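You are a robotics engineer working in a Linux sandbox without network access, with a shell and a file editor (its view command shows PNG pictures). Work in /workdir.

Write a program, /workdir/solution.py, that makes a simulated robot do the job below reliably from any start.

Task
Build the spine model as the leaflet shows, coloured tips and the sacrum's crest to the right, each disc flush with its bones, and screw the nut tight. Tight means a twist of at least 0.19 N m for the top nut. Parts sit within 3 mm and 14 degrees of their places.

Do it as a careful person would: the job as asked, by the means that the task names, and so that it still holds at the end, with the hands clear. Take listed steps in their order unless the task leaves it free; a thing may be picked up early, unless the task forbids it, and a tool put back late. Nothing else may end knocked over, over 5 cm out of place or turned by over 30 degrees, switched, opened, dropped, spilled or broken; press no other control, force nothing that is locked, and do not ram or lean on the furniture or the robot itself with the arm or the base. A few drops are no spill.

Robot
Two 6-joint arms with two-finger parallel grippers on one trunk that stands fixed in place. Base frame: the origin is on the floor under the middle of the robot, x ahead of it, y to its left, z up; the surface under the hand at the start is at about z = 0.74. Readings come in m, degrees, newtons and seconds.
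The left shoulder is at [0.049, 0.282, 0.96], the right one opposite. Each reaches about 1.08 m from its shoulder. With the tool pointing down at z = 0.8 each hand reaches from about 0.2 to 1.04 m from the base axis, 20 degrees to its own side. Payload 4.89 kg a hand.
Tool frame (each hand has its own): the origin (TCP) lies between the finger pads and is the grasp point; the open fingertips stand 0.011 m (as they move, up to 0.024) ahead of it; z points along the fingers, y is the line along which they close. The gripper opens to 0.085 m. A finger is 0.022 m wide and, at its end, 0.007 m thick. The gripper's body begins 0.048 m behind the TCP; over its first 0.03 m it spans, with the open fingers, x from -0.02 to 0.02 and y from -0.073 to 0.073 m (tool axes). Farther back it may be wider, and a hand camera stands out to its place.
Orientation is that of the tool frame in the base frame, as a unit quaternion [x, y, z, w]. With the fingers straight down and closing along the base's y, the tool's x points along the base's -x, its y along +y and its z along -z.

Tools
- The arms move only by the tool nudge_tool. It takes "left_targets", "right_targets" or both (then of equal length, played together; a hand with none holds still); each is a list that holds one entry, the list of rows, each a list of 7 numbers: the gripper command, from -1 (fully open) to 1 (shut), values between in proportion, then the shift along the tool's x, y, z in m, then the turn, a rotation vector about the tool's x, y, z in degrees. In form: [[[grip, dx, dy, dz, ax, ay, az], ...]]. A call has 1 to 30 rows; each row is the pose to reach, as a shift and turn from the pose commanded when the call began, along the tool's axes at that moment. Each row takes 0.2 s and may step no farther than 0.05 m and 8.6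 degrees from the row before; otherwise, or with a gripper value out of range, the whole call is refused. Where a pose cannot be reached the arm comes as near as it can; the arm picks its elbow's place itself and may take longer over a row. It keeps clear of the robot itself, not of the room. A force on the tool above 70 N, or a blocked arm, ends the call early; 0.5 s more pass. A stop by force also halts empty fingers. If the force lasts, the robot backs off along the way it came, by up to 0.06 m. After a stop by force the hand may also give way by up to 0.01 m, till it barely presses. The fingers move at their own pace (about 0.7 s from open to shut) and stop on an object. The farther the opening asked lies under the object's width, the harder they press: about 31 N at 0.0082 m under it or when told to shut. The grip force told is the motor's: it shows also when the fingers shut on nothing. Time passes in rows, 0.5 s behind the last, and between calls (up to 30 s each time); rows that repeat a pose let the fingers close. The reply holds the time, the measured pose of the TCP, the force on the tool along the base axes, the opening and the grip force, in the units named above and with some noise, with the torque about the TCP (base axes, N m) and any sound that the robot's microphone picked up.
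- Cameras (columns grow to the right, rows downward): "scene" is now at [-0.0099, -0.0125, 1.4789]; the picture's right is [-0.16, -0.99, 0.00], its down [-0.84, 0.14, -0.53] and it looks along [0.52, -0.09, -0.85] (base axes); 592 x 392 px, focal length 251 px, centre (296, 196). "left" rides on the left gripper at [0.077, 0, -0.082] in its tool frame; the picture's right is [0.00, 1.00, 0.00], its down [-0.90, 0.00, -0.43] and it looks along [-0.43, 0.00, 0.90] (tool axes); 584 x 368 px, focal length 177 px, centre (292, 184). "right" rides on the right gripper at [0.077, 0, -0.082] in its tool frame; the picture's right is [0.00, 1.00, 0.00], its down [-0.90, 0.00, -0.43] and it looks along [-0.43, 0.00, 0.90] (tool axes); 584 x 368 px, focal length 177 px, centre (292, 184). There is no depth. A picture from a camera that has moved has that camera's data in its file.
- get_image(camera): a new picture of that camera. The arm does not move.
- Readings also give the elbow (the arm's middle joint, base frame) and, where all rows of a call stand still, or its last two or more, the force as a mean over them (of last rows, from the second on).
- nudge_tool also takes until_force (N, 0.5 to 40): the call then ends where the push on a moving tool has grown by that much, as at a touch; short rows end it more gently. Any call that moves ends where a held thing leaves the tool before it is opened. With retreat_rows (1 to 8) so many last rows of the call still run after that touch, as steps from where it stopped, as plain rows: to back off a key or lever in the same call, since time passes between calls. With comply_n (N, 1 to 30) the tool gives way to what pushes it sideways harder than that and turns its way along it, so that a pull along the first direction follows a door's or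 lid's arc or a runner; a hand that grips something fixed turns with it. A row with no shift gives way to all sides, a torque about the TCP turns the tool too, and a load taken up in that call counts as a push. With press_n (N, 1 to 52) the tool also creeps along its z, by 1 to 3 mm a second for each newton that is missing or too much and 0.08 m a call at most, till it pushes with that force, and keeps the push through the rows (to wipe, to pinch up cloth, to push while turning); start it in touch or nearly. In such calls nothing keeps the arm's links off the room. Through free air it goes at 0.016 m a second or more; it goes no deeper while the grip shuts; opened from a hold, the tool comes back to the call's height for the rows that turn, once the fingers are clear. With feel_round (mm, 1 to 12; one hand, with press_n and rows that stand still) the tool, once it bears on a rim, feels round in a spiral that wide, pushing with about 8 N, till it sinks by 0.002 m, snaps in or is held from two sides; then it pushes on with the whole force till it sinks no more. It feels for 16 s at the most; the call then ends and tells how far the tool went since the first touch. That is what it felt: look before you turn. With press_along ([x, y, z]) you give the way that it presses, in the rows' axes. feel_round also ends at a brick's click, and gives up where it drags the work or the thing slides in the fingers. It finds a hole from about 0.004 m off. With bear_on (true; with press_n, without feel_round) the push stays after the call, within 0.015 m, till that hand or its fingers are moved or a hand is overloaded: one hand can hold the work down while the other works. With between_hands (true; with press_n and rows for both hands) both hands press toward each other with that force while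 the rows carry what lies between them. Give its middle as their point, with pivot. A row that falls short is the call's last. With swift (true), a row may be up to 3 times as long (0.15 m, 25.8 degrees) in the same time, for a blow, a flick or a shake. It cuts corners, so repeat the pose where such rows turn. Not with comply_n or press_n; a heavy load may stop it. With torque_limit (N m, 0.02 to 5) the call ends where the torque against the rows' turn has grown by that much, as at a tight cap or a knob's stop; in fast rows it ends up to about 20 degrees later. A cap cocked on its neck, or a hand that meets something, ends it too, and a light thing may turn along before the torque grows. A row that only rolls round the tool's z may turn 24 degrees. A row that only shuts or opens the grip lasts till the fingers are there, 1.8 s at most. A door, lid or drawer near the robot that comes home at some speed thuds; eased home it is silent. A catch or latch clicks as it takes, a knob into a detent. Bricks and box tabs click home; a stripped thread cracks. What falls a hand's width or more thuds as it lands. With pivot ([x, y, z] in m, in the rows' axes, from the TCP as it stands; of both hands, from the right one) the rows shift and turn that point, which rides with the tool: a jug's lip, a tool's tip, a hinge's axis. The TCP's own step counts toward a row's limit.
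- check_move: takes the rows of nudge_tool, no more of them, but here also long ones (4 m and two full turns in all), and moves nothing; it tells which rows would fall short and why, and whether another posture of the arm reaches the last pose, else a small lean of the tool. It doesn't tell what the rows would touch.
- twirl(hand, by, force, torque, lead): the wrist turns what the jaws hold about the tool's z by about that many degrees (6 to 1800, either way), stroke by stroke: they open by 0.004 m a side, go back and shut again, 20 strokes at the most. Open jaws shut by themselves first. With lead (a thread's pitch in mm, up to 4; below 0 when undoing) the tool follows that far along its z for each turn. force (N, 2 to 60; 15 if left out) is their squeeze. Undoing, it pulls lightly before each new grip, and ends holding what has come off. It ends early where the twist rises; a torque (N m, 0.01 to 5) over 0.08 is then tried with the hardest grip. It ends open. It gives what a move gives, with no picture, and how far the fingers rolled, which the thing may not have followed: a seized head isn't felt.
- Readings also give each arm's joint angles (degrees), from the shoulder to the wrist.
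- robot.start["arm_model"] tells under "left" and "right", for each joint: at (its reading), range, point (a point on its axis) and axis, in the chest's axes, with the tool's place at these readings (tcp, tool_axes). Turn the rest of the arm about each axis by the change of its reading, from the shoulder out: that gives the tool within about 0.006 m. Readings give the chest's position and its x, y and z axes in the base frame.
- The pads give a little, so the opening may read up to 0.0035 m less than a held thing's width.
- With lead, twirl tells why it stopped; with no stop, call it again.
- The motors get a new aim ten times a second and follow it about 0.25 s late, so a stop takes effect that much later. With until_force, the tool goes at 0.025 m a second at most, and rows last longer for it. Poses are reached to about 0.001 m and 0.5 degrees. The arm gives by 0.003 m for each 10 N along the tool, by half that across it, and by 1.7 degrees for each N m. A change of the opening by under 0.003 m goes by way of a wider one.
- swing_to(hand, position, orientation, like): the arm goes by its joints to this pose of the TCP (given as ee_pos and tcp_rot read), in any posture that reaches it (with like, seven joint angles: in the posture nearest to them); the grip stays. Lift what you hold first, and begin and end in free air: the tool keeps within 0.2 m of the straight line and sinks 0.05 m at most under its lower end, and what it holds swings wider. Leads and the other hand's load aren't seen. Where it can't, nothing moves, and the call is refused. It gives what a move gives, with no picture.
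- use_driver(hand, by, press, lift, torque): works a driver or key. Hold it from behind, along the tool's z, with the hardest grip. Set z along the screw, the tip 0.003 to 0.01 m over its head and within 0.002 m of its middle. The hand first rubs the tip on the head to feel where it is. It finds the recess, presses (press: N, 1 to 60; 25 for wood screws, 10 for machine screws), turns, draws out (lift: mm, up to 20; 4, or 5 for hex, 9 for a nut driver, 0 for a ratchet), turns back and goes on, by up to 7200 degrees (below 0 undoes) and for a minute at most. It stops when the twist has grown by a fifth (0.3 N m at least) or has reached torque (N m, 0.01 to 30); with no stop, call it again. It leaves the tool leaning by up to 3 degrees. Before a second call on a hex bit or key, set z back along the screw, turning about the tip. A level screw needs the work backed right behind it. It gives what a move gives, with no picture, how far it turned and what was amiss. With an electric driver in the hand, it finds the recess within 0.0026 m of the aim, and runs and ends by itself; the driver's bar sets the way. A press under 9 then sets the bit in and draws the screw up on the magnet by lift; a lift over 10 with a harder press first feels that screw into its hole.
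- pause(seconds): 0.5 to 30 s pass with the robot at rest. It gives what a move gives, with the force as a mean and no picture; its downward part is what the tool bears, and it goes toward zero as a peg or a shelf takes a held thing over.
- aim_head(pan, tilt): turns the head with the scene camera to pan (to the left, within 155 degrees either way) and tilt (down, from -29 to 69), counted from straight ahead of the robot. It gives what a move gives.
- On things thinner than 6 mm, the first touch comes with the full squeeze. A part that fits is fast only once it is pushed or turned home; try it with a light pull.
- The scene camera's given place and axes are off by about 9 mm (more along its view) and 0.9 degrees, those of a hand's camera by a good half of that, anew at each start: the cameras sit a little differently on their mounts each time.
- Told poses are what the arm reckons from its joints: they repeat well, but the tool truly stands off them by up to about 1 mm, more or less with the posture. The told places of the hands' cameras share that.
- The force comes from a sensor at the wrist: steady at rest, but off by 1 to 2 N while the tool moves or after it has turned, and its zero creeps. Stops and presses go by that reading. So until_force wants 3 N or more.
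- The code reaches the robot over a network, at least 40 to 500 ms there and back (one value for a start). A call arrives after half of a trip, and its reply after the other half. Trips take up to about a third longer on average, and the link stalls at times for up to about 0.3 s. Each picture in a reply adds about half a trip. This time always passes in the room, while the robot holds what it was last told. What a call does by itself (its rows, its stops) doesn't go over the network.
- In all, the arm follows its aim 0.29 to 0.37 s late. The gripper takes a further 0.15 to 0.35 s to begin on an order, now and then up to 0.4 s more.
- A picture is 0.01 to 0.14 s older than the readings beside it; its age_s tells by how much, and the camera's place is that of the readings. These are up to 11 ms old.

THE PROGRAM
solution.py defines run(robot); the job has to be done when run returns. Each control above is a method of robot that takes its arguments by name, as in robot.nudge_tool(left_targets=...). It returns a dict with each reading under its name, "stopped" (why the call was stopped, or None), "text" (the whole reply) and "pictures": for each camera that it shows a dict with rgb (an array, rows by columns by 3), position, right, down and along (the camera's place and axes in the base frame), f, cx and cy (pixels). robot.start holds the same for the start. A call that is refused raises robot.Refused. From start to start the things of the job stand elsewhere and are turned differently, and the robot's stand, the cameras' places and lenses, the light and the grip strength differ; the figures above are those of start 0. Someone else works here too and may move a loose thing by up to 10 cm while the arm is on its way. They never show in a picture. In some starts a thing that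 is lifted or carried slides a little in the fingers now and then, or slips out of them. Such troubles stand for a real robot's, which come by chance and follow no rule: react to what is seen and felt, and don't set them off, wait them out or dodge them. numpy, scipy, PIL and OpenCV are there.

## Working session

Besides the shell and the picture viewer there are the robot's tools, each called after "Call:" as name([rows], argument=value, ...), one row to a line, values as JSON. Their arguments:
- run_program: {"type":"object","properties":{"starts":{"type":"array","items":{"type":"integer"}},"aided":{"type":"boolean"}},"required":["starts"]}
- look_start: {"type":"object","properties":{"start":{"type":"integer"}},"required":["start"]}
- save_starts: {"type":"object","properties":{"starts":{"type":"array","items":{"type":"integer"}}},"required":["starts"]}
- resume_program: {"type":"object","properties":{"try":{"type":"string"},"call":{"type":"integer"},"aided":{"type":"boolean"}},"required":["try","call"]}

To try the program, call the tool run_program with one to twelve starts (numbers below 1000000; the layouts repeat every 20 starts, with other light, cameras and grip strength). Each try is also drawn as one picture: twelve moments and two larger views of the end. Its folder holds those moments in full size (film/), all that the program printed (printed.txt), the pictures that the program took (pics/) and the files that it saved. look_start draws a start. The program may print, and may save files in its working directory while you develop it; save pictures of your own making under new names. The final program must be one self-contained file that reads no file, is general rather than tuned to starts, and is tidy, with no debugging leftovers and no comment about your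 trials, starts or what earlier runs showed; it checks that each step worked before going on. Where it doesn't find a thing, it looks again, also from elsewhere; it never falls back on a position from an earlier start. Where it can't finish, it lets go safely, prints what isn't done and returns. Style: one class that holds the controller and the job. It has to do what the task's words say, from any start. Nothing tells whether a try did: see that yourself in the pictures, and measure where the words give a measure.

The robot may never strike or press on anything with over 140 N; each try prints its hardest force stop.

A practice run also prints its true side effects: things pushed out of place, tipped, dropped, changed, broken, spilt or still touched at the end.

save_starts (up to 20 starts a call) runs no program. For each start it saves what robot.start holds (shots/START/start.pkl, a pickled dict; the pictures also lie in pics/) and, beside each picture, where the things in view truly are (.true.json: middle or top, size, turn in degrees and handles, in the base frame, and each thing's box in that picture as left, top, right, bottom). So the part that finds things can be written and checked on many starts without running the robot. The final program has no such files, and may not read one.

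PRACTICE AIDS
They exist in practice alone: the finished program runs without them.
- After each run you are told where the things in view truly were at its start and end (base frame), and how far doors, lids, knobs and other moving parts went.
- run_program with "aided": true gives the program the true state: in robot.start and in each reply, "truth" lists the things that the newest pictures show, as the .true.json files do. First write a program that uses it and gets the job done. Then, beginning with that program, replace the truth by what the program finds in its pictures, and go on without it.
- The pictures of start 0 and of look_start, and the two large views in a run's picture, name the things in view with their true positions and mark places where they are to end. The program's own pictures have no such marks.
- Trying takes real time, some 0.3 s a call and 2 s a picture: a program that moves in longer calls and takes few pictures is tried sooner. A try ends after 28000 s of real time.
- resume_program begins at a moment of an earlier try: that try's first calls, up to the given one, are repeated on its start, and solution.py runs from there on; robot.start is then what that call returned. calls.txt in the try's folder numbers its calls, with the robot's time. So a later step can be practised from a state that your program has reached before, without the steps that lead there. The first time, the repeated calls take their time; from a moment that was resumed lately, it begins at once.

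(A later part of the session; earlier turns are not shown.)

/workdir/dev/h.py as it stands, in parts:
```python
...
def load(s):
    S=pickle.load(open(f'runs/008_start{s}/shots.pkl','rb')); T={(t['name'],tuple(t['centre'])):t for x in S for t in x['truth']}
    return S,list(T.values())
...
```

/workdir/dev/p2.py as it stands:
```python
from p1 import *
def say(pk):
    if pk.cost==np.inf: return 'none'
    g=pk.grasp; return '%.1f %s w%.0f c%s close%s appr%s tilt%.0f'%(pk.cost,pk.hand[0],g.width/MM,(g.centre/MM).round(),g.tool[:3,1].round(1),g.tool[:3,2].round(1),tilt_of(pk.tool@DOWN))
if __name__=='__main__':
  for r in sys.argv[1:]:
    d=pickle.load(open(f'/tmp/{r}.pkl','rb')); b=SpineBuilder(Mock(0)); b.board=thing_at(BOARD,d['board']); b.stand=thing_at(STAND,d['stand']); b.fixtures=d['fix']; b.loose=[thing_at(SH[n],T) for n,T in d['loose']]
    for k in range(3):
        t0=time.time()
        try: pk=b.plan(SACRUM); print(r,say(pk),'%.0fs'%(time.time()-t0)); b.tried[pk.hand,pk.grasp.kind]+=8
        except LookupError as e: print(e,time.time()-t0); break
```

Call:
run_program(starts=[110,111,113,114,115,116,117,118,119,120,122,133])

```text
start 110: the program ran to its end; ended at 1034 s after 613 calls; force stops 0; side effects: none; picture: runs/024_start110/film.png
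truly, at the start (base frame, m): model sacrum middle [0.547, -0.037, 0.779], turned 66.0 degrees; spinal disc middle [0.277, -0.022, 0.754], turned -56.0 degrees; red-tipped vertebra middle [0.329, -0.389, 0.764], turned -19.0 degrees; spinal disc middle [0.45, -0.282, 0.754], turned 170.0 degrees; orange-tipped vertebra middle [0.435, 0.111, 0.764], turned -90.0 degrees; spinal disc middle [0.365, -0.26, 0.754], turned -80.0 degrees; yellow-tipped vertebra middle [0.55, -0.358, 0.764], turned -90.0 degrees; spinal disc middle [0.383, 0.014, 0.754], turned 133.0 degrees; green-tipped vertebra middle [0.282, 0.091, 0.764], turned -123.0 degrees; spinal disc middle [0.534, 0.177, 0.753], turned 136.0 degrees; blue-tipped vertebra middle [0.44, -0.364, 0.764], turned -90.0 degrees; top nut middle [0.56, -0.237, 0.756], turned 147.0 degrees; idler gear middle [0.545, -0.51, 0.75], turned -90.0 degrees; drive gear middle [0.55, -0.6, 0.761], turned -90.0 degrees; rod stand middle [0.415, -0.125, 0.884], turned -90.0 degrees; machine leaflet middle [0.719, -0.71, 0.873], turned -90.0 degrees
truly, at the end (base frame, m): model sacrum middle [0.415, -0.121, 0.797], turned -90.0 degrees; spinal disc middle [0.415, -0.113, 0.904], turned 90.0 degrees; red-tipped vertebra middle [0.415, -0.134, 0.852], turned -90.0 degrees; orange-tipped vertebra middle [0.415, -0.132, 0.888], turned -90.0 degrees; spinal disc middle [0.415, -0.113, 0.832], turned -90.0 degrees; yellow-tipped vertebra middle [0.415, -0.13, 0.924], turned -90.0 degrees; spinal disc middle [0.415, -0.112, 0.939], turned 90.0 degrees; green-tipped vertebra middle [0.415, -0.132, 0.96], turned -90.0 degrees; spinal disc middle [0.415, -0.112, 0.975], turned 87.0 degrees; blue-tipped vertebra middle [0.415, -0.136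, 0.996], turned -90.0 degrees; top nut middle [0.415, -0.113, 1.014], turned -141.0 degrees; machine housing middle [0.411, -0.71, 0.765], turned -90.0 degrees; gear motor middle [0.54, -0.69, 0.76], turned -90.0 degrees; drive gear middle [0.55, -0.78, 0.761], turned -90.0 degrees; machine leaflet middle [0.719, -0.71, 0.873], turned -90.0 degrees; massage knob middle [0.291, -0.74, 0.753], turned 90.0 degrees
The spine model is built and its nut is tight.

start 111: the program ran to its end; ended at 1134 s after 616 calls; force stops 0; side effects: none; picture: runs/024_start111/film.png
truly, at the start (base frame, m): model sacrum middle [0.603, 0.133, 0.779], turned 39.0 degrees; spinal disc middle [0.37, 0.15, 0.754], turned -120.0 degrees; red-tipped vertebra middle [0.375, -0.212, 0.764], turned -90.0 degrees; spinal disc middle [0.515, -0.11, 0.754], turned -100.0 degrees; orange-tipped vertebra middle [0.404, 0.281, 0.764], turned -117.0 degrees; spinal disc middle [0.393, -0.129, 0.754], turned 59.0 degrees; yellow-tipped vertebra middle [0.605, -0.258, 0.764], turned -144.0 degrees; spinal disc middle [0.48, 0.137, 0.754], turned -98.0 degrees; green-tipped vertebra middle [0.316, 0.045, 0.766], turned -59.0 degrees; spinal disc middle [0.547, 0.254, 0.754], turned 96.0 degrees; blue-tipped vertebra middle [0.482, -0.202, 0.764], turned 165.0 degrees; top nut middle [0.596, -0.081, 0.756], turned 125.0 degrees; idler gear middle [0.595, -0.36, 0.75], turned -90.0 degrees; kneading disc middle [0.488, -0.375, 0.751], turned -90.0 degrees; drive gear middle [0.6, -0.45, 0.761], turned -90.0 degrees; spine leaflet middle [0.829, -0.008, 0.873], turned -96.0 degrees
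truly, at the end (base frame, m): model sacrum middle [0.465, 0.029, 0.797], turned -89.0 degrees; spinal disc middle [0.465, 0.037, 0.94], turned -90.0 degrees; red-tipped vertebra middle [0.465, 0.015, 0.852], turned -90.0 degrees; orange-tipped vertebra middle [0.465, 0.018, 0.888], turned -90.0 degrees; yellow-tipped vertebra middle [0.465, 0.019, 0.924], turned -90.0 degrees; spinal disc middle [0.465, 0.037, 0.975], turned 91.0 degrees; green-tipped vertebra middle [0.465, 0.017, 0.96], turned -91.0 degrees; blue-tipped vertebra middle [0.465, 0.013, 0.996], turned -91.0 degrees; top nut middle [0.465, 0.037, 1.014], turned 1.0 degrees; machine housing middle [0.461, -0.56, 0.765], turned -90.0 degrees; massage knob middle [0.341, -0.59, 0.753], turned 90.0 degrees; drive gear middle [0.6, -0.63, 0.761], turned -90.0 degrees
The spine model is built and its nut is tight.

start 113: the program ran to its end; ended at 2297 s after 1198 calls; force stops 0; side effects: none; picture: runs/024_start113/film.png
truly, at the start (base frame, m): model sacrum middle [0.588, 0.036, 0.779], turned 82.0 degrees; spinal disc middle [0.394, 0.047, 0.754], turned -66.0 degrees; red-tipped vertebra middle [0.379, -0.348, 0.764], turned -87.0 degrees; spinal disc middle [0.51, -0.252, 0.754], turned -123.0 degrees; orange-tipped vertebra middle [0.485, 0.161, 0.764], turned -90.0 degrees; spinal disc middle [0.418, -0.225, 0.754], turned -44.0 degrees; yellow-tipped vertebra middle [0.585, -0.355, 0.764], turned -87.0 degrees; spinal disc middle [0.484, 0.073, 0.754], turned -90.0 degrees; green-tipped vertebra middle [0.367, 0.207, 0.764], turned 147.0 degrees; spinal disc middle [0.583, 0.139, 0.754], turned -7.0 degrees; blue-tipped vertebra middle [0.328, -0.18, 0.764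], turned -169.0 degrees; top nut middle [0.579, -0.109, 0.756], turned 3.0 degrees; idler gear middle [0.595, -0.46, 0.75], turned -90.0 degrees; spine leaflet middle [0.793, -0.147, 0.873], turned -84.0 degrees; kneading disc middle [0.488, -0.475, 0.751], turned -90.0 degrees; drive gear middle [0.6, -0.55, 0.761], turned -90.0 degrees
truly, at the end (base frame, m): model sacrum middle [0.465, -0.072, 0.797], turned -91.0 degrees; spinal disc middle [0.465, -0.063, 0.904], turned 88.0 degrees; red-tipped vertebra middle [0.466, -0.085, 0.852], turned -86.0 degrees; spinal disc middle [0.465, -0.063, 0.868], turned -92.0 degrees; orange-tipped vertebra middle [0.464, -0.082, 0.888], turned -92.0 degrees; spinal disc middle [0.465, -0.063, 0.975], turned 88.0 degrees; yellow-tipped vertebra middle [0.463, -0.081, 0.924], turned -97.0 degrees; spinal disc middle [0.465, -0.063, 0.832], turned -91.0 degrees; green-tipped vertebra middle [0.464, -0.083, 0.96], turned -92.0 degrees; spinal disc middle [0.465, -0.063, 0.939], turned 90.0 degrees; blue-tipped vertebra middle [0.464, -0.087, 0.996], turned -92.0 degrees; top nut middle [0.465, -0.063, 1.014], turned -47.0 degrees; machine housing middle [0.461, -0.66, 0.765], turned -90.0 degrees; massage knob middle [0.341, -0.69, 0.753], turned 90.0 degrees; massage knob middle [0.341, -0.63, 0.753], turned 90.0 degrees; gear motor middle [0.59, -0.64, 0.76], turned -90.0 degrees
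Trying again: the teal disc has left the fingers.
Trying again: the nut does not get tight.
Trying again: the top nut does not lie as expected.
Trying again: the top nut does not lie as expected.
Trying again: the top nut does not lie as expected.
Trying again: the top nut does not lie as expected.
Trying again: the top nut does not lie as expected.
Trying again: the top nut does not lie as expected.
Trying again: the top nut lies differently from what was planned for.
Not done, as no hand can get at the top nut. Still to fit: top nut.

start 114: the program ran to its end; ended at 1695 s after 829 calls; force stops 0; side effects: none; picture: runs/024_start114/film.png
truly, at the start (base frame, m): model sacrum middle [0.685, 0.107, 0.779], turned -90.0 degrees; spinal disc middle [0.412, 0.119, 0.753], turned 8.0 degrees; red-tipped vertebra middle [0.439, -0.297, 0.764], turned 66.0 degrees; spinal disc middle [0.615, -0.16, 0.754], turned -100.0 degrees; orange-tipped vertebra middle [0.563, 0.238, 0.764], turned -90.0 degrees; spinal disc middle [0.545, -0.213, 0.754], turned 8.0 degrees; yellow-tipped vertebra middle [0.69, -0.28, 0.764], turned 86.0 degrees; spinal disc middle [0.564, 0.127, 0.754], turned -120.0 degrees; green-tipped vertebra middle [0.436, 0.207, 0.764], turned 9.0 degrees; spinal disc middle [0.708, 0.278, 0.753], turned 123.0 degrees; blue-tipped vertebra middle [0.687, -0.036, 0.764], turned -107.0 degrees; top nut middle [0.68, -0.124, 0.756], turned 86.0 degrees; kneading disc middle [0.588, -0.425, 0.751], turned -90.0 degrees; kneading disc middle [0.47, -0.425, 0.751], turned -90.0 degrees; idler gear middle [0.695, -0.41, 0.75], turned -90.0 degrees; rod stand middle [0.565, -0.025, 0.884], turned -90.0 degrees
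truly, at the end (base frame, m): model sacrum middle [0.564, -0.021, 0.797], turned -90.0 degrees; spinal disc middle [0.565, -0.013, 0.975], turned 90.0 degrees; red-tipped vertebra middle [0.565, -0.035, 0.852], turned -90.0 degrees; spinal disc middle [0.565, -0.013, 0.868], turned -90.0 degrees; orange-tipped vertebra middle [0.565, -0.032, 0.888], turned -90.0 degrees; spinal disc middle [0.565, -0.013, 0.939], turned 90.0 degrees; yellow-tipped vertebra middle [0.565, -0.031, 0.924], turned -90.0 degrees; spinal disc middle [0.565, -0.013, 0.832], turned 90.0 degrees; green-tipped vertebra middle [0.565, -0.033, 0.96], turned -90.0 degrees; spinal disc middle [0.565, -0.013, 0.904], turned -93.0 degrees; blue-tipped vertebra middle [0.565, -0.037, 0.996], turned -91.0 degrees; top nut middle [0.565, -0.013, 1.014], turned -167.0 degrees; massage knob middle [0.441, -0.64, 0.753], turned 90.0 degrees; massage knob middle [0.441, -0.58, 0.753], turned 90.0 degrees; machine housing middle [0.561, -0.61, 0.765], turned -90.0 degrees; massage knob middle [0.441, -0.52, 0.753], turned 90.0 degrees
Trying again: the teal disc has shifted in the fingers.
Trying again: the top nut has left the fingers.
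Trying again: the fingers have not shut to the top nut's width.
The spine model is built and its nut is tight.

start 115: the program ran to its end; ended at 1363 s after 640 calls; force stops 0; side effects: none; picture: runs/024_start115/film.png
truly, at the start (base frame, m): model sacrum middle [0.726, 0.094, 0.779], turned -151.0 degrees; spinal disc middle [0.428, 0.213, 0.754], turned -173.0 degrees; red-tipped vertebra middle [0.436, -0.017, 0.764], turned 9.0 degrees; spinal disc middle [0.615, -0.11, 0.754], turned -100.0 degrees; orange-tipped vertebra middle [0.589, 0.311, 0.764], turned 8.0 degrees; spinal disc middle [0.486, -0.127, 0.754], turned -4.0 degrees; yellow-tipped vertebra middle [0.731, -0.265, 0.764], turned -92.0 degrees; spinal disc middle [0.597, 0.178, 0.754], turned -30.0 degrees; green-tipped vertebra middle [0.478, 0.326, 0.764], turned 77.0 degrees; spinal disc middle [0.721, 0.232, 0.754], turned -148.0 degrees; blue-tipped vertebra middle [0.703, -0.104, 0.764], turned 1.0 degrees; top nut middle [0.748, -0.003, 0.756], turned -170.0 degrees; idler gear middle [0.695, -0.36, 0.75], turned -90.0 degrees; kneading disc middle [0.588, -0.375, 0.751], turned -90.0 degrees; drive gear middle [0.7, -0.45, 0.761], turned -90.0 degrees; kneading disc middle [0.47, -0.375, 0.751], turned -90.0 degrees
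truly, at the end (base frame, m): model sacrum middle [0.565, 0.029, 0.797], turned -90.0 degrees; spinal disc middle [0.565, 0.037, 0.975], turned 86.0 degrees; red-tipped vertebra middle [0.565, 0.016, 0.852], turned -90.0 degrees; spinal disc middle [0.565, 0.037, 0.868], turned 90.0 degrees; orange-tipped vertebra middle [0.564, 0.019, 0.888], turned -92.0 degrees; yellow-tipped vertebra middle [0.565, 0.02, 0.924], turned -90.0 degrees; spinal disc middle [0.565, 0.037, 0.939], turned 90.0 degrees; green-tipped vertebra middle [0.565, 0.017, 0.96], turned -90.0 degrees; spinal disc middle [0.565, 0.037, 0.903], turned 88.0 degrees; blue-tipped vertebra middle [0.565, 0.014, 0.996], turned -91.0 degrees; top nut middle [0.565, 0.037, 1.014], turned -110.0 degrees; massage knob middle [0.441, -0.59, 0.753], turned 90.0 degrees; massage knob middle [0.441, -0.53, 0.753], turned 90.0 degrees; machine housing middle [0.561, -0.56, 0.765], turned -90.0 degrees
Trying again: the sacrum has shifted in the fingers.
The spine model is built and its nut is tight.

start 116: the program ran to its end; ended at 1553 s after 623 calls; force stops 0; side effects: none; picture: runs/024_start116/film.png
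truly, at the start (base frame, m): model sacrum middle [0.668, 0.102, 0.779], turned -13.0 degrees; spinal disc middle [0.458, 0.069, 0.754], turned -174.0 degrees; red-tipped vertebra middle [0.431, -0.054, 0.764], turned -9.0 degrees; spinal disc middle [0.624, -0.163, 0.754], turned 76.0 degrees; orange-tipped vertebra middle [0.608, 0.231, 0.764], turned 179.0 degrees; spinal disc middle [0.505, -0.232, 0.754], turned 90.0 degrees; yellow-tipped vertebra middle [0.713, -0.235, 0.764], turned -176.0 degrees; spinal disc middle [0.575, 0.116, 0.754], turned -51.0 degrees; green-tipped vertebra middle [0.492, 0.225, 0.764], turned 79.0 degrees; spinal disc middle [0.745, 0.151, 0.754], turned 73.0 degrees; blue-tipped vertebra middle [0.59, -0.264, 0.764], turned -90.0 degrees; top nut middle [0.73, -0.087, 0.756], turned -13.0 degrees; kneading disc middle [0.588, -0.425, 0.751], turned -90.0 degrees; idler gear middle [0.695, -0.41, 0.75], turned -90.0 degrees; rod stand middle [0.565, -0.025, 0.884], turned -90.0 degrees; spine kit board middle [0.585, -0.025, 0.75], turned -90.0 degrees
truly, at the end (base frame, m): model sacrum middle [0.564, -0.021, 0.797], turned -90.0 degrees; spinal disc middle [0.565, -0.012, 0.832], turned -92.0 degrees; red-tipped vertebra middle [0.565, -0.034, 0.852], turned -91.0 degrees; spinal disc middle [0.565, -0.013, 0.868], turned -91.0 degrees; orange-tipped vertebra middle [0.564, -0.032, 0.888], turned -91.0 degrees; spinal disc middle [0.565, -0.013, 0.94], turned -90.0 degrees; yellow-tipped vertebra middle [0.564, -0.03, 0.924], turned -92.0 degrees; spinal disc middle [0.565, -0.013, 0.904], turned 88.0 degrees; green-tipped vertebra middle [0.564, -0.032, 0.96], turned -92.0 degrees; spinal disc middle [0.565, -0.013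, 0.975], turned -92.0 degrees; blue-tipped vertebra middle [0.564, -0.036, 0.996], turned -92.0 degrees; top nut middle [0.565, -0.013, 1.014], turned -55.0 degrees; massage knob middle [0.441, -0.64, 0.753], turned 90.0 degrees; massage knob middle [0.441, -0.58, 0.753], turned 90.0 degrees; machine housing middle [0.561, -0.61, 0.765], turned -90.0 degrees; massage knob middle [0.441, -0.52, 0.753], turned 90.0 degrees
The spine model is built and its nut is tight.

start 117: the program ran to its end; ended at 1341 s after 659 calls; force stops 0; side effects: none; picture: runs/024_start117/film.png
truly, at the start (base frame, m): model sacrum middle [0.662, 0.125, 0.779], turned 144.0 degrees; spinal disc middle [0.373, 0.047, 0.754], turned -149.0 degrees; red-tipped vertebra middle [0.388, -0.231, 0.764], turned -30.0 degrees; spinal disc middle [0.565, -0.11, 0.754], turned -100.0 degrees; orange-tipped vertebra middle [0.535, 0.328, 0.762], turned -121.0 degrees; spinal disc middle [0.465, -0.11, 0.754], turned -80.0 degrees; yellow-tipped vertebra middle [0.656, -0.19, 0.764], turned -179.0 degrees; spinal disc middle [0.515, 0.15, 0.754], turned -60.0 degrees; green-tipped vertebra middle [0.381, 0.198, 0.764], turned 107.0 degrees; spinal disc middle [0.665, 0.278, 0.754], turned 10.0 degrees; blue-tipped vertebra middle [0.522, -0.25, 0.764], turned -161.0 degrees; top nut middle [0.688, -0.072, 0.756], turned 149.0 degrees; idler gear middle [0.645, -0.36, 0.75], turned -90.0 degrees; kneading disc middle [0.538, -0.375, 0.751], turned -90.0 degrees; rod stand middle [0.515, 0.025, 0.884], turned -90.0 degrees; spine kit board middle [0.535, 0.025, 0.75], turned -90.0 degrees
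truly, at the end (base frame, m): model sacrum middle [0.515, 0.028, 0.797], turned -90.0 degrees; red-tipped vertebra middle [0.515, 0.015, 0.852], turned -90.0 degrees; orange-tipped vertebra middle [0.515, 0.018, 0.888], turned -90.0 degrees; spinal disc middle [0.515, 0.037, 0.939], turned -88.0 degrees; yellow-tipped vertebra middle [0.515, 0.019, 0.924], turned -91.0 degrees; spinal disc middle [0.515, 0.037, 0.903], turned 93.0 degrees; green-tipped vertebra middle [0.515, 0.017, 0.96], turned -91.0 degrees; spinal disc middle [0.515, 0.037, 0.975], turned 88.0 degrees; blue-tipped vertebra middle [0.515, 0.013, 0.996], turned -91.0 degrees; top nut middle [0.515, 0.037, 1.014], turned -8.0 degrees; massage knob middle [0.391, -0.59, 0.753], turned 90.0 degrees; machine housing middle [0.511, -0.56, 0.765], turned -90.0 degrees; massage knob middle [0.391, -0.53, 0.753], turned 90.0 degrees
Trying again: the teal disc has shifted in the fingers.
The spine model is built and its nut is tight.

start 118: the program ran to its end; ended at 1271 s after 668 calls; force stops 0; side effects: none; picture: runs/024_start118/film.png
truly, at the start (base frame, m): model sacrum middle [0.71, -0.004, 0.779], turned 107.0 degrees; spinal disc middle [0.43, 0.087, 0.754], turned -129.0 degrees; red-tipped vertebra middle [0.431, -0.064, 0.764], turned -11.0 degrees; spinal disc middle [0.646, -0.193, 0.754], turned -125.0 degrees; orange-tipped vertebra middle [0.589, 0.188, 0.764], turned -35.0 degrees; spinal disc middle [0.491, -0.21, 0.754], turned -155.0 degrees; yellow-tipped vertebra middle [0.766, -0.363, 0.764], turned -28.0 degrees; spinal disc middle [0.556, 0.069, 0.754], turned 164.0 degrees; green-tipped vertebra middle [0.447, 0.188, 0.764], turned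 -156.0 degrees; spinal disc middle [0.742, 0.199, 0.754], turned 89.0 degrees; blue-tipped vertebra middle [0.56, -0.35, 0.764], turned -55.0 degrees; top nut middle [0.711, -0.136, 0.756], turned 23.0 degrees; kneading disc middle [0.588, -0.475, 0.751], turned -90.0 degrees; idler gear middle [0.695, -0.46, 0.75], turned -90.0 degrees; rod stand middle [0.565, -0.075, 0.884], turned -90.0 degrees; kneading disc middle [0.47, -0.475, 0.751], turned -90.0 degrees
truly, at the end (base frame, m): model sacrum middle [0.564, -0.071, 0.797], turned -90.0 degrees; red-tipped vertebra middle [0.564, -0.085, 0.852], turned -90.0 degrees; spinal disc middle [0.565, -0.063, 0.868], turned -87.0 degrees; orange-tipped vertebra middle [0.564, -0.082, 0.888], turned -90.0 degrees; spinal disc middle [0.564, -0.063, 0.832], turned 90.0 degrees; yellow-tipped vertebra middle [0.565, -0.081, 0.924], turned -90.0 degrees; spinal disc middle [0.565, -0.063, 0.939], turned -90.0 degrees; green-tipped vertebra middle [0.564, -0.083, 0.96], turned -90.0 degrees; spinal disc middle [0.565, -0.063, 0.975], turned 89.0 degrees; blue-tipped vertebra middle [0.565, -0.087, 0.996], turned -90.0 degrees; top nut middle [0.565, -0.063, 1.014], turned -114.0 degrees; massage knob middle [0.441, -0.69, 0.753], turned 90.0 degrees; massage knob middle [0.441, -0.63, 0.753], turned 90.0 degrees; machine housing middle [0.561, -0.66, 0.765], turned -90.0 degrees; massage knob middle [0.441, -0.57, 0.753], turned 90.0 degrees
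The spine model is built and its nut is tight.

start 119: the program ran to its end; ended at 1322 s after 712 calls; force stops 0; side effects: none; picture: runs/024_start119/film.png
truly, at the start (base frame, m): model sacrum middle [0.65, 0.072, 0.779], turned 133.0 degrees; spinal disc middle [0.398, 0.145, 0.754], turned -25.0 degrees; red-tipped vertebra middle [0.422, -0.26, 0.764], turned 175.0 degrees; spinal disc middle [0.539, -0.118, 0.754], turned 48.0 degrees; orange-tipped vertebra middle [0.535, 0.261, 0.764], turned -90.0 degrees; spinal disc middle [0.45, -0.141, 0.754], turned 29.0 degrees; yellow-tipped vertebra middle [0.662, -0.271, 0.764], turned 16.0 degrees; spinal disc middle [0.515, 0.15, 0.754], turned -60.0 degrees; green-tipped vertebra middle [0.42, 0.26, 0.764], turned -90.0 degrees; spinal disc middle [0.666, 0.241, 0.754], turned -37.0 degrees; blue-tipped vertebra middle [0.54, -0.214, 0.764], turned -90.0 degrees; top nut middle [0.634, -0.015, 0.756], turned 135.0 degrees; kneading disc middle [0.538, -0.375, 0.751], turned -90.0 degrees; idler gear middle [0.645, -0.36, 0.75], turned -90.0 degrees; kneading disc middle [0.42, -0.375, 0.751], turned -90.0 degrees; drive gear middle [0.65, -0.45, 0.761], turned -90.0 degrees
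truly, at the end (base frame, m): model sacrum middle [0.515, 0.028, 0.797], turned -90.0 degrees; spinal disc middle [0.515, 0.037, 0.939], turned 90.0 degrees; red-tipped vertebra middle [0.515, 0.015, 0.852], turned -91.0 degrees; orange-tipped vertebra middle [0.515, 0.018, 0.888], turned -90.0 degrees; spinal disc middle [0.515, 0.037, 0.904], turned 90.0 degrees; yellow-tipped vertebra middle [0.515, 0.019, 0.924], turned -90.0 degrees; spinal disc middle [0.515, 0.037, 0.975], turned -90.0 degrees; green-tipped vertebra middle [0.515, 0.017, 0.96], turned -90.0 degrees; blue-tipped vertebra middle [0.515, 0.013, 0.996], turned -91.0 degrees; top nut middle [0.515, 0.037, 1.014], turned -24.0 degrees; massage knob middle [0.391, -0.59, 0.753], turned 90.0 degrees; machine housing middle [0.511, -0.56, 0.765], turned -90.0 degrees; massage knob middle [0.391, -0.53, 0.753], turned 90.0 degrees
Trying again: the teal disc has left the fingers.
The spine model is built and its nut is tight.

start 120: the program ran to its end; ended at 1145 s after 664 calls; force stops 0; side effects: none; picture: runs/024_start120/film.png
truly, at the start (base frame, m): model sacrum middle [0.587, -0.004, 0.779], turned -90.0 degrees; spinal disc middle [0.371, -0.045, 0.754], turned -163.0 degrees; red-tipped vertebra middle [0.351, -0.328, 0.764], turned -170.0 degrees; spinal disc middle [0.558, -0.206, 0.754], turned -123.0 degrees; orange-tipped vertebra middle [0.491, 0.149, 0.764], turned 104.0 degrees; spinal disc middle [0.434, -0.197, 0.754], turned 50.0 degrees; yellow-tipped vertebra middle [0.6, -0.308, 0.764], turned -90.0 degrees; spinal disc middle [0.457, 0.058, 0.754], turned -94.0 degrees; green-tipped vertebra middle [0.339, 0.141, 0.764], turned 75.0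 degrees; spinal disc middle [0.621, 0.216, 0.754], turned 139.0 degrees; blue-tipped vertebra middle [0.49, -0.314, 0.764], turned -90.0 degrees; top nut middle [0.583, -0.116, 0.756], turned -169.0 degrees; idler gear middle [0.595, -0.46, 0.75], turned -90.0 degrees; rod stand middle [0.465, -0.075, 0.884], turned -90.0 degrees; spine kit board middle [0.485, -0.075, 0.75], turned -90.0 degrees; spine leaflet middle [0.825, -0.009, 0.873], turned -91.0 degrees
truly, at the end (base frame, m): model sacrum middle [0.466, -0.072, 0.797], turned -90.0 degrees; spinal disc middle [0.465, -0.063, 0.975], turned 90.0 degrees; red-tipped vertebra middle [0.465, -0.085, 0.852], turned -90.0 degrees; spinal disc middle [0.465, -0.063, 0.868], turned -91.0 degrees; orange-tipped vertebra middle [0.465, -0.082, 0.888], turned -90.0 degrees; spinal disc middle [0.465, -0.063, 0.939], turned 90.0 degrees; yellow-tipped vertebra middle [0.465, -0.081, 0.924], turned -90.0 degrees; spinal disc middle [0.465, -0.063, 0.904], turned 88.0 degrees; green-tipped vertebra middle [0.465, -0.083, 0.96], turned -90.0 degrees; spinal disc middle [0.465, -0.063, 0.832], turned 90.0 degrees; blue-tipped vertebra middle [0.465, -0.086, 0.996], turned -90.0 degrees; top nut middle [0.465, -0.063, 1.014], turned -105.0 degrees; machine housing middle [0.461, -0.66, 0.765], turned -90.0 degrees; massage knob middle [0.341, -0.69, 0.753], turned 90.0 degrees; massage knob middle [0.341, -0.63, 0.753], turned 90.0 degrees; drive gear middle [0.6, -0.73, 0.761], turned -90.0 degrees
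Trying again: the sacrum is not seen on its seat.
The spine model is built and its nut is tight.

start 122: the program ran to its end; ended at 2019 s after 843 calls; force stops 0; side effects: none; picture: runs/024_start122/film.png
truly, at the start (base frame, m): model sacrum middle [0.651, 0.06, 0.779], turned -44.0 degrees; spinal disc middle [0.395, 0.182, 0.754], turned -45.0 degrees; red-tipped vertebra middle [0.399, -0.245, 0.764], turned 7.0 degrees; spinal disc middle [0.565, -0.11, 0.754], turned -100.0 degrees; orange-tipped vertebra middle [0.589, 0.296, 0.764], turned 116.0 degrees; spinal disc middle [0.497, -0.11, 0.754], turned 140.0 degrees; yellow-tipped vertebra middle [0.66, -0.158, 0.764], turned 14.0 degrees; spinal disc middle [0.534, 0.153, 0.754], turned 12.0 degrees; green-tipped vertebra middle [0.391, 0.293, 0.764], turned -166.0 degrees; spinal disc middle [0.696, 0.242, 0.754], turned -44.0 degrees; blue-tipped vertebra middle [0.54, -0.214, 0.764], turned -90.0 degrees; top nut middle [0.648, -0.061, 0.756], turned -36.0 degrees; kneading disc middle [0.538, -0.375, 0.751], turned -90.0 degrees; idler gear middle [0.645, -0.36, 0.75], turned -90.0 degrees; kneading disc middle [0.42, -0.375, 0.751], turned -90.0 degrees; drive gear middle [0.65, -0.45, 0.761], turned -90.0 degrees
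truly, at the end (base frame, m): model sacrum middle [0.514, 0.029, 0.797], turned -91.0 degrees; spinal disc middle [0.515, 0.037, 0.939], turned 88.0 degrees; red-tipped vertebra middle [0.514, 0.015, 0.852], turned -92.0 degrees; spinal disc middle [0.515, 0.037, 0.868], turned 88.0 degrees; orange-tipped vertebra middle [0.514, 0.018, 0.888], turned -92.0 degrees; spinal disc middle [0.515, 0.037, 0.975], turned 88.0 degrees; yellow-tipped vertebra middle [0.515, 0.019, 0.924], turned -92.0 degrees; spinal disc middle [0.515, 0.037, 0.904], turned 88.0 degrees; green-tipped vertebra middle [0.514, 0.017, 0.96], turned -94.0 degrees; spinal disc middle [0.515, 0.037, 0.832], turned 88.0 degrees; blue-tipped vertebra middle [0.514, 0.013, 0.996], turned -92.0 degrees; top nut middle [0.515, 0.037, 1.014], turned -143.0 degrees; massage knob middle [0.391, -0.59, 0.753], turned 90.0 degrees; machine housing middle [0.511, -0.56, 0.765], turned -90.0 degrees; massage knob middle [0.391, -0.53, 0.753], turned 90.0 degrees
Trying again: the teal disc has shifted in the fingers.
Trying again: the top nut has left the fingers.
Trying again: the top nut has left the fingers.
The spine model is built and its nut is tight.

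start 133: the program ran to its end; ended at 1166 s after 651 calls; force stops 0; side effects: none; picture: runs/024_start133/film.png
truly, at the start (base frame, m): model sacrum middle [0.588, 0.035, 0.779], turned 82.0 degrees; spinal disc middle [0.394, 0.047, 0.754], turned -66.0 degrees; red-tipped vertebra middle [0.379, -0.348, 0.764], turned -87.0 degrees; spinal disc middle [0.51, -0.252, 0.754], turned -124.0 degrees; orange-tipped vertebra middle [0.485, 0.161, 0.764], turned -90.0 degrees; spinal disc middle [0.418, -0.225, 0.754], turned -44.0 degrees; yellow-tipped vertebra middle [0.585, -0.355, 0.764], turned -87.0 degrees; spinal disc middle [0.484, 0.073, 0.754], turned -90.0 degrees; green-tipped vertebra middle [0.367, 0.207, 0.764], turned 147.0 degrees; spinal disc middle [0.583, 0.139, 0.754], turned -7.0 degrees; blue-tipped vertebra middle [0.327, -0.18, 0.764], turned -169.0 degrees; top nut middle [0.579, -0.109, 0.756], turned 3.0 degrees; idler gear middle [0.595, -0.46, 0.75], turned -90.0 degrees; kneading disc middle [0.488, -0.475, 0.751], turned -90.0 degrees; kneading disc middle [0.37, -0.475, 0.751], turned -90.0 degrees; drive gear middle [0.6, -0.55, 0.761], turned -90.0 degrees
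truly, at the end (base frame, m): model sacrum middle [0.465, -0.071, 0.797], turned -90.0 degrees; spinal disc middle [0.465, -0.063, 0.939], turned -90.0 degrees; red-tipped vertebra middle [0.465, -0.085, 0.852], turned -90.0 degrees; orange-tipped vertebra middle [0.465, -0.082, 0.888], turned -90.0 degrees; spinal disc middle [0.465, -0.063, 0.975], turned -93.0 degrees; yellow-tipped vertebra middle [0.465, -0.081, 0.924], turned -90.0 degrees; green-tipped vertebra middle [0.465, -0.082, 0.96], turned -91.0 degrees; blue-tipped vertebra middle [0.465, -0.087, 0.996], turned -91.0 degrees; top nut middle [0.465, -0.063, 1.014], turned -144.0 degrees; machine housing middle [0.461, -0.66, 0.765], turned -90.0 degrees; massage knob middle [0.341, -0.69, 0.753], turned 90.0 degrees; massage knob middle [0.341, -0.63, 0.753], turned 90.0 degrees; drive gear middle [0.6, -0.73, 0.761], turned -90.0 degrees; gear motor middle [0.59, -0.64, 0.76], turned -90.0 degrees; massage knob middle [0.341, -0.57, 0.753], turned 90.0 degrees
Trying again: the top nut lies differently from what was planned for.
The spine model is built and its nut is tight.
```

```bash
cd /workdir && cp -r src src_024 && cat dev/replay.py dev/story.py && grep -n twirl runs/024_start113/calls.txt | cut -c1-300; python - <<'EOF'
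import pickle,glob
for d in sorted(glob.glob('/workdir/runs/024_*')):
    f=open(d+'/rec.pkl','rb'); i=0; print(d)
    while 1:
        try: n,kw,o,who=pickle.load(f)
        except EOFError: break
        if n=='twirl':
            h=kw['hand']; print('  ',i,h,o['t'],o[h+'_ee_pos'],o.get('fingers rolled'),o['stopped'],o.get('heard'))
        i+=1
EOF
```

```text
"replay.py RUN [-v]: runs the run's own program on its recorded replies, and logs"
from h import *
import types,traceback
def records(run):
    R=[]
    with open(f'/workdir/runs/{run}/rec.pkl','rb') as f:
        while 1:
            try: R.append(pickle.load(f))
            except Exception: return R
def decode(out): return {**out,'pictures':{c:{**p,'rgb':cv2.imdecode(p['rgb'],1)} for c,p in out.get('pictures',{}).items()}}
def calls(run,a=0,b=None,only=False):
    for i,(n,kw,o,who) in list(enumerate(records(run)))[a:b]:
        h=kw.get('hand') or kw.get('camera') or next((k.split('_')[0] for k in kw if 'targets' in k),None) or locals().get('h') or 'left'
        if only and not(o.get('stopped') or o.get('heard') or 'refused' in o or 'fall short' in o.get('text','')): continue
        w='>'.join(x for x in who if x not in('run','build','call','put','follow','advance','__init__'))
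        if 't' in o and h!='scene': print(i,o['t'],h[0],w,np.round(np.array(o[h+'_ee_pos'])*1000,1),'F',o[h+'_ft_force'],'w',o[h+'_grip_width'],(o['stopped'] or '')[:110],o.get('heard') or '',o.get('fingers rolled',''))
        else: print(i,n,w,o.get('refused') or (o['text'][:150] if 'fall' in o['text'] else ''))
if __name__=='__main__':
    calls(sys.argv[1],*map(int,sys.argv[2:4]),only=len(sys.argv)==2)
class End(BaseException): pass
class Player:
    class Refused(Exception): pass
    def __init__(s,run,stop=None): s.R=records(run); s.i=0; s.start=decode(s.R[0][2]); s.stop=stop or len(s.R); s.truth=[]
    def __getattr__(s,name):
        def call(**kw):
            s.i+=1
            if s.i>=s.stop: raise End
            n,k,o,_=s.R[s.i]
            if n!=name: print('DIVERGED',s.i,n,name); raise End
            if 'refused' in o: raise s.Refused(o['refused'])
            if n=='get_image': s.truth=o.get('truth',[])
            return decode(o)
        return call
def replay(run,stop=None,own=True,hook=None):
    "returns the builder and {call: snapshot at each picture}"
    m=types.ModuleType('m'); m.__file__='m'
    if own: exec(open(f'/workdir/runs/{run}/solution.py').read(),m.__dict__)
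    else: m=sp
    p=Player(run,stop); b=getattr(m,'X',m.SpineBuilder)(p); m.print=lambda *a,**k:0; shots={}; vo=b.view_of
    def view_of(c,pic):
        v=vo(c,pic); v.call=p.i; v.truth=p.truth; v.hand=c; v.who=[x for x in p.R[p.i][3] if x not in('run','build','call','put','advance','look')]
        cp=lambda t:t and Record(**{k:x for k,x in vars(t).items()})
        v.load=cp(b.load); v.stand=cp(b.stand); v.stack=[cp(t) for t in b.stack]; v.loose=[cp(t) for t in b.loose]; shots[p.i]=v; return v
    b.view_of=view_of
    if hook: hook(m,b,p)
    try: b.run()
    except End: pass
    return m,b,shots
def where(v,name,near=None):
    T=[t for t in v.truth if name in t['name']]
    if near is not None: T=sorted(T,key=lambda t:length(t['centre']-near))[:1]
    return [(t['centre'],t['yaw'],t['tilt']) for t in T]
"story.py RUN [stop]: picks, put-downs and troubles; saves /tmp/RUN.png with the in-hand views"
from replay import *
from p2 import say
r=sys.argv[1]; ims=[]
def pd(T): return '%s up%s'%((T[:3,3]*1000).round(),T[2,:3].round(2))
def hook(m,b,p):
    m.print=lambda *a:print('   ',p.i,*a)
    def wrap(name,before=None,after=None):
        f=getattr(b,name)
        def g(*a,**k):
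            x=before and before(*a); res=f(*a,**k); after and after(x,res,*a); return res
        setattr(b,name,g)
    wrap('pick_up',lambda pk:print(p.i,pk.part.shape.name,pd(pk.part.pose),'%.2f'%pk.part.score,'|',say(pk)))
    def cl(pre,res,V):
        d=inverse(pre)@b.load.in_hand; t=thing_at(SHAPES[b.load.shape.name],V.tool@b.load.in_hand)
        print('   ',p.i,'load w%.1f %.2f'%(b.width*1000,m.support([V],m.thing_at(b.load.shape,t.pose))[0]),(d[:3,3]*1000).round(),turn_of(d).round())
        W=Record(**vars(V)); W.screens=V.screens[:1]; im=crop(W,[t],250)
        if im is not None: cv2.putText(im,str(p.i),(3,14),0,.5,(255,255,0)); ims.append(im)
    wrap('check_load',lambda V:b.load.in_hand,cl)
    wrap('resting_place',None,lambda x,res:print('    put',pd(res.tool@b.load.in_hand),'%.1f'%res.cost))
    wrap('feel_past',lambda *a:p.i,lambda i,res,*a:p.i-i>1 and print('    feel',a[0],p.i-i,res))
replay(r,int(sys.argv[2]) if len(sys.argv)>2 else None,hook=hook)
if ims: mont(ims[-int(sys.argv[3]) if len(sys.argv)>3 else 0:],'/tmp/%s.png'%r,5,1)
701:701 1057.0 s twirl
703:703 1122.7 s twirl
705:705 1201.3 s twirl
707:707 1280.1 s twirl
709:709 1363.2 s twirl
711:711 1434.9 s twirl
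713:713 1496.8 s twirl
/workdir/runs/024_start110
   599 right 904.9 [0.4151, -0.112, 1.0378] 900.0 None None
   601 right 971.7 [0.4151, -0.1116, 1.037] 900.0 None None
   603 right 1022.6 [0.4151, -0.1117, 1.0384] 389.0 the twist at the wrist rose to the torque asked for None
/workdir/runs/024_start111
   602 right 1004.2 [0.4644, 0.0366, 1.0373] 900.0 None None
   604 right 1071.7 [0.465, 0.0364, 1.0379] 900.0 None None
   606 right 1121.7 [0.4644, 0.0364, 1.0384] 379.0 the twist at the wrist rose to the torque asked for None
/workdir/runs/024_start113
   701 right 1057.0 [0.4652, -0.0625, 1.0377] 900.0 None None
   703 right 1122.7 [0.4654, -0.0624, 1.0362] 900.0 None None
   705 right 1201.3 [0.4651, -0.0624, 1.0369] 752.0 None None
   707 right 1280.1 [0.4651, -0.0624, 1.038] 542.0 None None
   709 right 1363.2 [0.4652, -0.0629, 1.0388] 745.0 None None
   711 right 1434.9 [0.4648, -0.0627, 1.0377] 900.0 None None
   713 right 1496.8 [0.4649, -0.0626, 1.0381] 780.0 None None
/workdir/runs/024_start114
   815 right 1561.1 [0.5641, -0.0124, 1.0382] 900.0 None None
   817 right 1627.7 [0.5645, -0.0127, 1.0368] 900.0 None None
   819 right 1679.0 [0.5642, -0.0132, 1.0387] 418.0 the twist at the wrist rose to the torque asked for None
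/workdir/runs/024_start115
   625 right 1207.7 [0.5657, 0.0369, 1.036] 900.0 None None
   627 right 1277.7 [0.5648, 0.0369, 1.0357] 900.0 None None
   629 right 1345.1 [0.5657, 0.0371, 1.0362] 499.0 the twist at the wrist rose to the torque asked for None
/workdir/runs/024_start116
   600 right 1143.9 [0.5649, -0.013, 1.0364] 900.0 None None
   602 right 1212.3 [0.5651, -0.013, 1.0369] 900.0 None None
   604 right 1280.9 [0.5656, -0.0134, 1.0379] 603.0 None None
   606 right 1342.7 [0.5647, -0.0132, 1.0371] 780.0 None None
   608 right 1397.2 [0.5648, -0.0131, 1.0379] 396.0 it turns too hard, or the strokes slip, at about 0.26 N m None
   610 right 1471.0 [0.5644, -0.0126, 1.0384] 598.0 None None
   612 right 1536.5 [0.5637, -0.0126, 1.0383] 790.0 None None
/workdir/runs/024_start117
   644 right 1194.2 [0.5149, 0.0373, 1.037] 900.0 None None
   646 right 1260.1 [0.5147, 0.0375, 1.0372] 900.0 None None
   648 right 1322.8 [0.5156, 0.0379, 1.0371] 481.0 the twist at the wrist rose to the torque asked for None
/workdir/runs/024_start118
   654 left 1132.6 [0.5651, -0.063, 1.0362] 900.0 None None
   656 left 1198.8 [0.5647, -0.063, 1.036] 900.0 None None
   658 left 1257.0 [0.5648, -0.0628, 1.038] 387.0 the twist at the wrist rose to the torque asked for None
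/workdir/runs/024_start119
   698 right 1185.6 [0.5155, 0.0374, 1.0381] 900.0 None None
   700 right 1255.6 [0.5153, 0.0374, 1.0358] 900.0 None None
   702 right 1308.6 [0.5153, 0.0371, 1.0368] 412.0 the twist at the wrist rose to the torque asked for None
/workdir/runs/024_start120
   650 right 1022.7 [0.4655, -0.063, 1.0366] 900.0 None None
   652 right 1090.9 [0.4653, -0.0632, 1.0365] 900.0 None None
   654 right 1133.3 [0.465, -0.0633, 1.037] 403.0 the twist at the wrist rose to the torque asked for None
/workdir/runs/024_start122
   821 right 1624.8 [0.5145, 0.0369, 1.0393] 900.0 None None
   823 right 1689.8 [0.5148, 0.0371, 1.037] 900.0 None None
   825 right 1732.3 [0.5152, 0.037, 1.0382] 419.0 it turns too hard, or the strokes slip, at about 0.25 N m None
   827 right 1804.0 [0.5152, 0.0369, 1.0389] 900.0 None None
   829 right 1869.5 [0.5151, 0.0379, 1.0385] 800.0 None None
   831 right 1936.8 [0.515, 0.0376, 1.0386] 521.0 None None
   833 right 2003.6 [0.5147, 0.0373, 1.038] 463.0 None None
/workdir/runs/024_start133
   636 right 1025.4 [0.4647, -0.0634, 1.0382] 900.0 None None
   638 right 1090.0 [0.4644, -0.0632, 1.0371] 900.0 None None
   640 right 1151.7 [0.465, -0.0626, 1.0382] 532.0 the twist at the wrist rose to the torque asked for None
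```

```bash
cd /workdir && python - <<'EOF'
import pickle,glob
for d in sorted(glob.glob('/workdir/runs/02[04]_*')):
    f=open(d+'/rec.pkl','rb'); i=0; out=[]; F=[]
    while 1:
        try: n,kw,o,who=pickle.load(f)
        except EOFError: break
        if 'pick_up' in who and 'set_grip' in who: F.append(max(o['left_finger_force'],o['right_finger_force']))
        if n=='twirl':
            h=kw['hand']; out.append('%d/%.0fs%s'%(o.get('fingers rolled'),o['t']-t,'' if not o['stopped'] else ' T' if 'asked' in o['stopped'] else ' S'+o['stopped'][-8:-4]))
            if d.endswith('113') and i in(701,705,711) or d.endswith('110') and i==603 or d.endswith('122') and i==825: print(o['text'])
        t=o.get('t',0) or t
        i+=1
    print(d[-12:],max(F),out)
EOF
ls runs/024_start113; tail -5 runs/024_start113/printed.txt
```

```text
calls.txt
film
film.png
pics
printed.txt
rec.pkl
solution.py
Trying again: the top nut does not lie as expected.
Trying again: the top nut does not lie as expected.
Trying again: the top nut does not lie as expected.
Trying again: the top nut lies differently from what was planned for.
Not done, as no hand can get at the top nut. Still to fit: top nut.Traceback (most recent call last):
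  File "<stdin>", line 11, in <module>
NameError: name 't' is not defined
```

```bash
cd /workdir && cat > dev/tw.py <<'EOF'
import pickle,glob,sys
for d in sorted(glob.glob('/workdir/runs/'+sys.argv[1])):
    f=open(d+'/rec.pkl','rb'); i=0; out=[]; F=[0]; t=0
    while 1:
        try: n,kw,o,who=pickle.load(f)
        except EOFError: break
        if 'pick_up' in who and 'set_grip' in who: F.append(max(o['left_finger_force'],o['right_finger_force']))
        if n=='twirl':
            h=kw['hand']; out.append('%d/%.0fs%s'%(o.get('fingers rolled'),o['t']-t,'' if not o['stopped'] else ' T' if 'asked' in o['stopped'] else ' S'+o['stopped'][-8:-4]))
            if str(i) in sys.argv[2:]: print(o['text'])
        t=o.get('t',0) or t
        i+=1
    print(d[-12:],max(F),out)
EOF
python dev/tw.py '02[04]_*' ; python dev/tw.py '024_start113' 701 705;  python dev/tw.py '024_start122' 825
```

```text
020_start100 43.3 ['900/63s', '900/64s', '390/48s T']
020_start101 27.3 ['900/66s', '900/64s', '392/40s T']
020_start102 25.7 []
020_start103 27.3 ['900/65s', '900/66s', '378/41s S0.28', '91/41s T']
020_start104 36.2 ['900/66s', '900/66s', '491/62s T']
020_start105 30.4 ['900/63s', '900/64s', '377/39s S0.26', '1/13s T']
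020_start106 34.4 ['900/68s', '900/68s', '402/49s T']
020_start107 33.3 ['900/65s', '900/66s', '378/41s S0.26', '43/17s T']
020_start108 26.3 ['900/66s', '900/65s', '378/41s S0.23', '42/17s T']
020_start109 34.0 ['900/67s', '900/66s', '671/76s T']
020_start112 39.5 ['900/64s', '900/64s', '491/69s T']
/020_start13 32.6 []
024_start110 43.6 ['900/65s', '900/65s', '389/49s T']
024_start111 44.4 ['900/64s', '900/66s', '379/48s T']
024_start113 22.4 ['900/64s', '900/64s', '752/78s', '542/78s', '745/82s', '900/70s', '780/60s']
024_start114 35.0 ['900/66s', '900/65s', '418/49s T']
024_start115 36.4 ['900/66s', '900/68s', '499/66s T']
024_start116 22.3 ['900/65s', '900/66s', '603/67s', '780/60s', '396/53s S0.26', '598/72s', '790/64s']
024_start117 32.3 ['900/65s', '900/64s', '481/61s T']
024_start118 44.3 ['900/54s', '900/64s', '387/56s T']
024_start119 37.1 ['900/66s', '900/68s', '412/52s T']
024_start120 36.2 ['900/66s', '900/66s', '403/41s T']
024_start122 29.7 ['900/64s', '900/63s', '419/41s S0.25', '900/70s', '800/64s', '521/65s', '463/65s']
024_start133 35.4 ['900/63s', '900/63s', '532/60s T']
t: 1057.0
left_ee_pos: [0.5319, 0.5794, 1.1512]
left_tcp_rot: [-0.001, 1.0, 0.001, -0.001]
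left_ft_force: [1.8, 0.3, 3.9]
left_mean force: [1.78, 0.21, 3.86]
left_moment: [-0.08, 0.26, -0.02]
left_grip_width: 0.0851
left_finger_force: 0.1
left_joint angles: [-34.2, -1.6, 0.0, 90.4, 88.7, 90.2, -34.1]
left_elbow: [0.054, 0.4069, 1.3848]
right_ee_pos: [0.4652, -0.0625, 1.0377]
right_tcp_rot: [-0.002, 1.0, -0.002, -0.003]
right_ft_force: [0.1, 0.1, 0.0]
right_mean force: [0.1, 0.23, -0.15]
right_moment: [0.0, -0.01, 0.0]
right_grip_width: 0.0389
right_finger_force: 0.1
right_joint angles: [27.1, 6.3, 0.0, 98.8, 104.8, 90.0, 26.9]
right_elbow: [0.0979, -0.393, 1.382]
chest position: [0.0001, -0.0001, 0.96]
chest axes: [[1.0, 0.0, 0.0], [0.0, 1.0, 0.0], [0.0, 0.0, 1.0]]
head pan, tilt: [-6.6, 56.7]
fingers rolled: 900.0
strokes: 7
t: 1201.3
left_ee_pos: [0.5319, 0.5794, 1.1512]
left_tcp_rot: [-0.001, 1.0, 0.001, -0.001]
left_ft_force: [1.7, 1.1, 3.5]
left_mean force: [1.39, 0.72, 3.45]
left_moment: [-0.2, 0.26, -0.01]
left_grip_width: 0.0851
left_finger_force: 0.0
left_joint angles: [-34.2, -1.6, 0.0, 90.4, 88.7, 90.2, -34.1]
left_elbow: [0.054, 0.4069, 1.3848]
right_ee_pos: [0.4651, -0.0624, 1.0369]
right_tcp_rot: [0.279, 0.96, -0.007, -0.003]
right_ft_force: [0.3, 0.5, -0.8]
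right_mean force: [0.02, 0.57, -0.75]
right_moment: [-0.03, 0.02, -0.03]
right_grip_width: 0.0389
right_finger_force: 0.1
right_joint angles: [27.2, 6.6, 0.0, 98.5, 104.3, 90.4, 59.7]
right_elbow: [0.0999, -0.3909, 1.3821]
chest position: [0.0001, -0.0001, 0.96]
chest axes: [[1.0, 0.0, 0.0], [0.0, 1.0, 0.0], [0.0, 0.0, 1.0]]
head pan, tilt: [-6.6, 56.7]
fingers rolled: 752.0
strokes: 9
024_start113 22.4 ['900/64s', '900/64s', '752/78s', '542/78s', '745/82s', '900/70s', '780/60s']
t: 1732.3
left_ee_pos: [0.5313, 0.5798, 1.1505]
left_tcp_rot: [0.003, 1.0, 0.0, 0.001]
left_ft_force: [-1.7, -0.9, -2.2]
left_mean force: [-1.66, -0.92, -2.22]
left_moment: [0.09, -0.19, -0.06]
left_grip_width: 0.0853
left_finger_force: 0.1
left_joint angles: [-34.4, -1.8, 0.0, 90.7, 89.0, 90.0, -34.7]
left_elbow: [0.0531, 0.4069, 1.385]
right_ee_pos: [0.5152, 0.037, 1.0382]
right_tcp_rot: [0.338, 0.941, -0.008, 0.005]
right_ft_force: [0.8, 0.3, 0.1]
right_mean force: [1.04, 0.56, 0.08]
right_moment: [-0.02, 0.08, -0.04]
right_grip_width: 0.0387
right_finger_force: 0.0
right_joint angles: [33.5, 20.5, 0.0, 80.8, 101.0, 91.0, 73.0]
right_elbow: [0.1799, -0.332, 1.358]
chest position: [0.0001, 0.0001, 0.9601]
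chest axes: [[1.0, 0.0, 0.0], [0.0, 1.0, 0.0], [0.0, 0.0, 1.0]]
head pan, tilt: [5.5, 54.5]
fingers rolled: 419.0
strokes: 5
stopped: it turns too hard, or the strokes slip, at about 0.25 N m
024_start122 29.7 ['900/64s', '900/63s', '419/41s S0.25', '900/70s', '800/64s', '521/65s', '463/65s']
```

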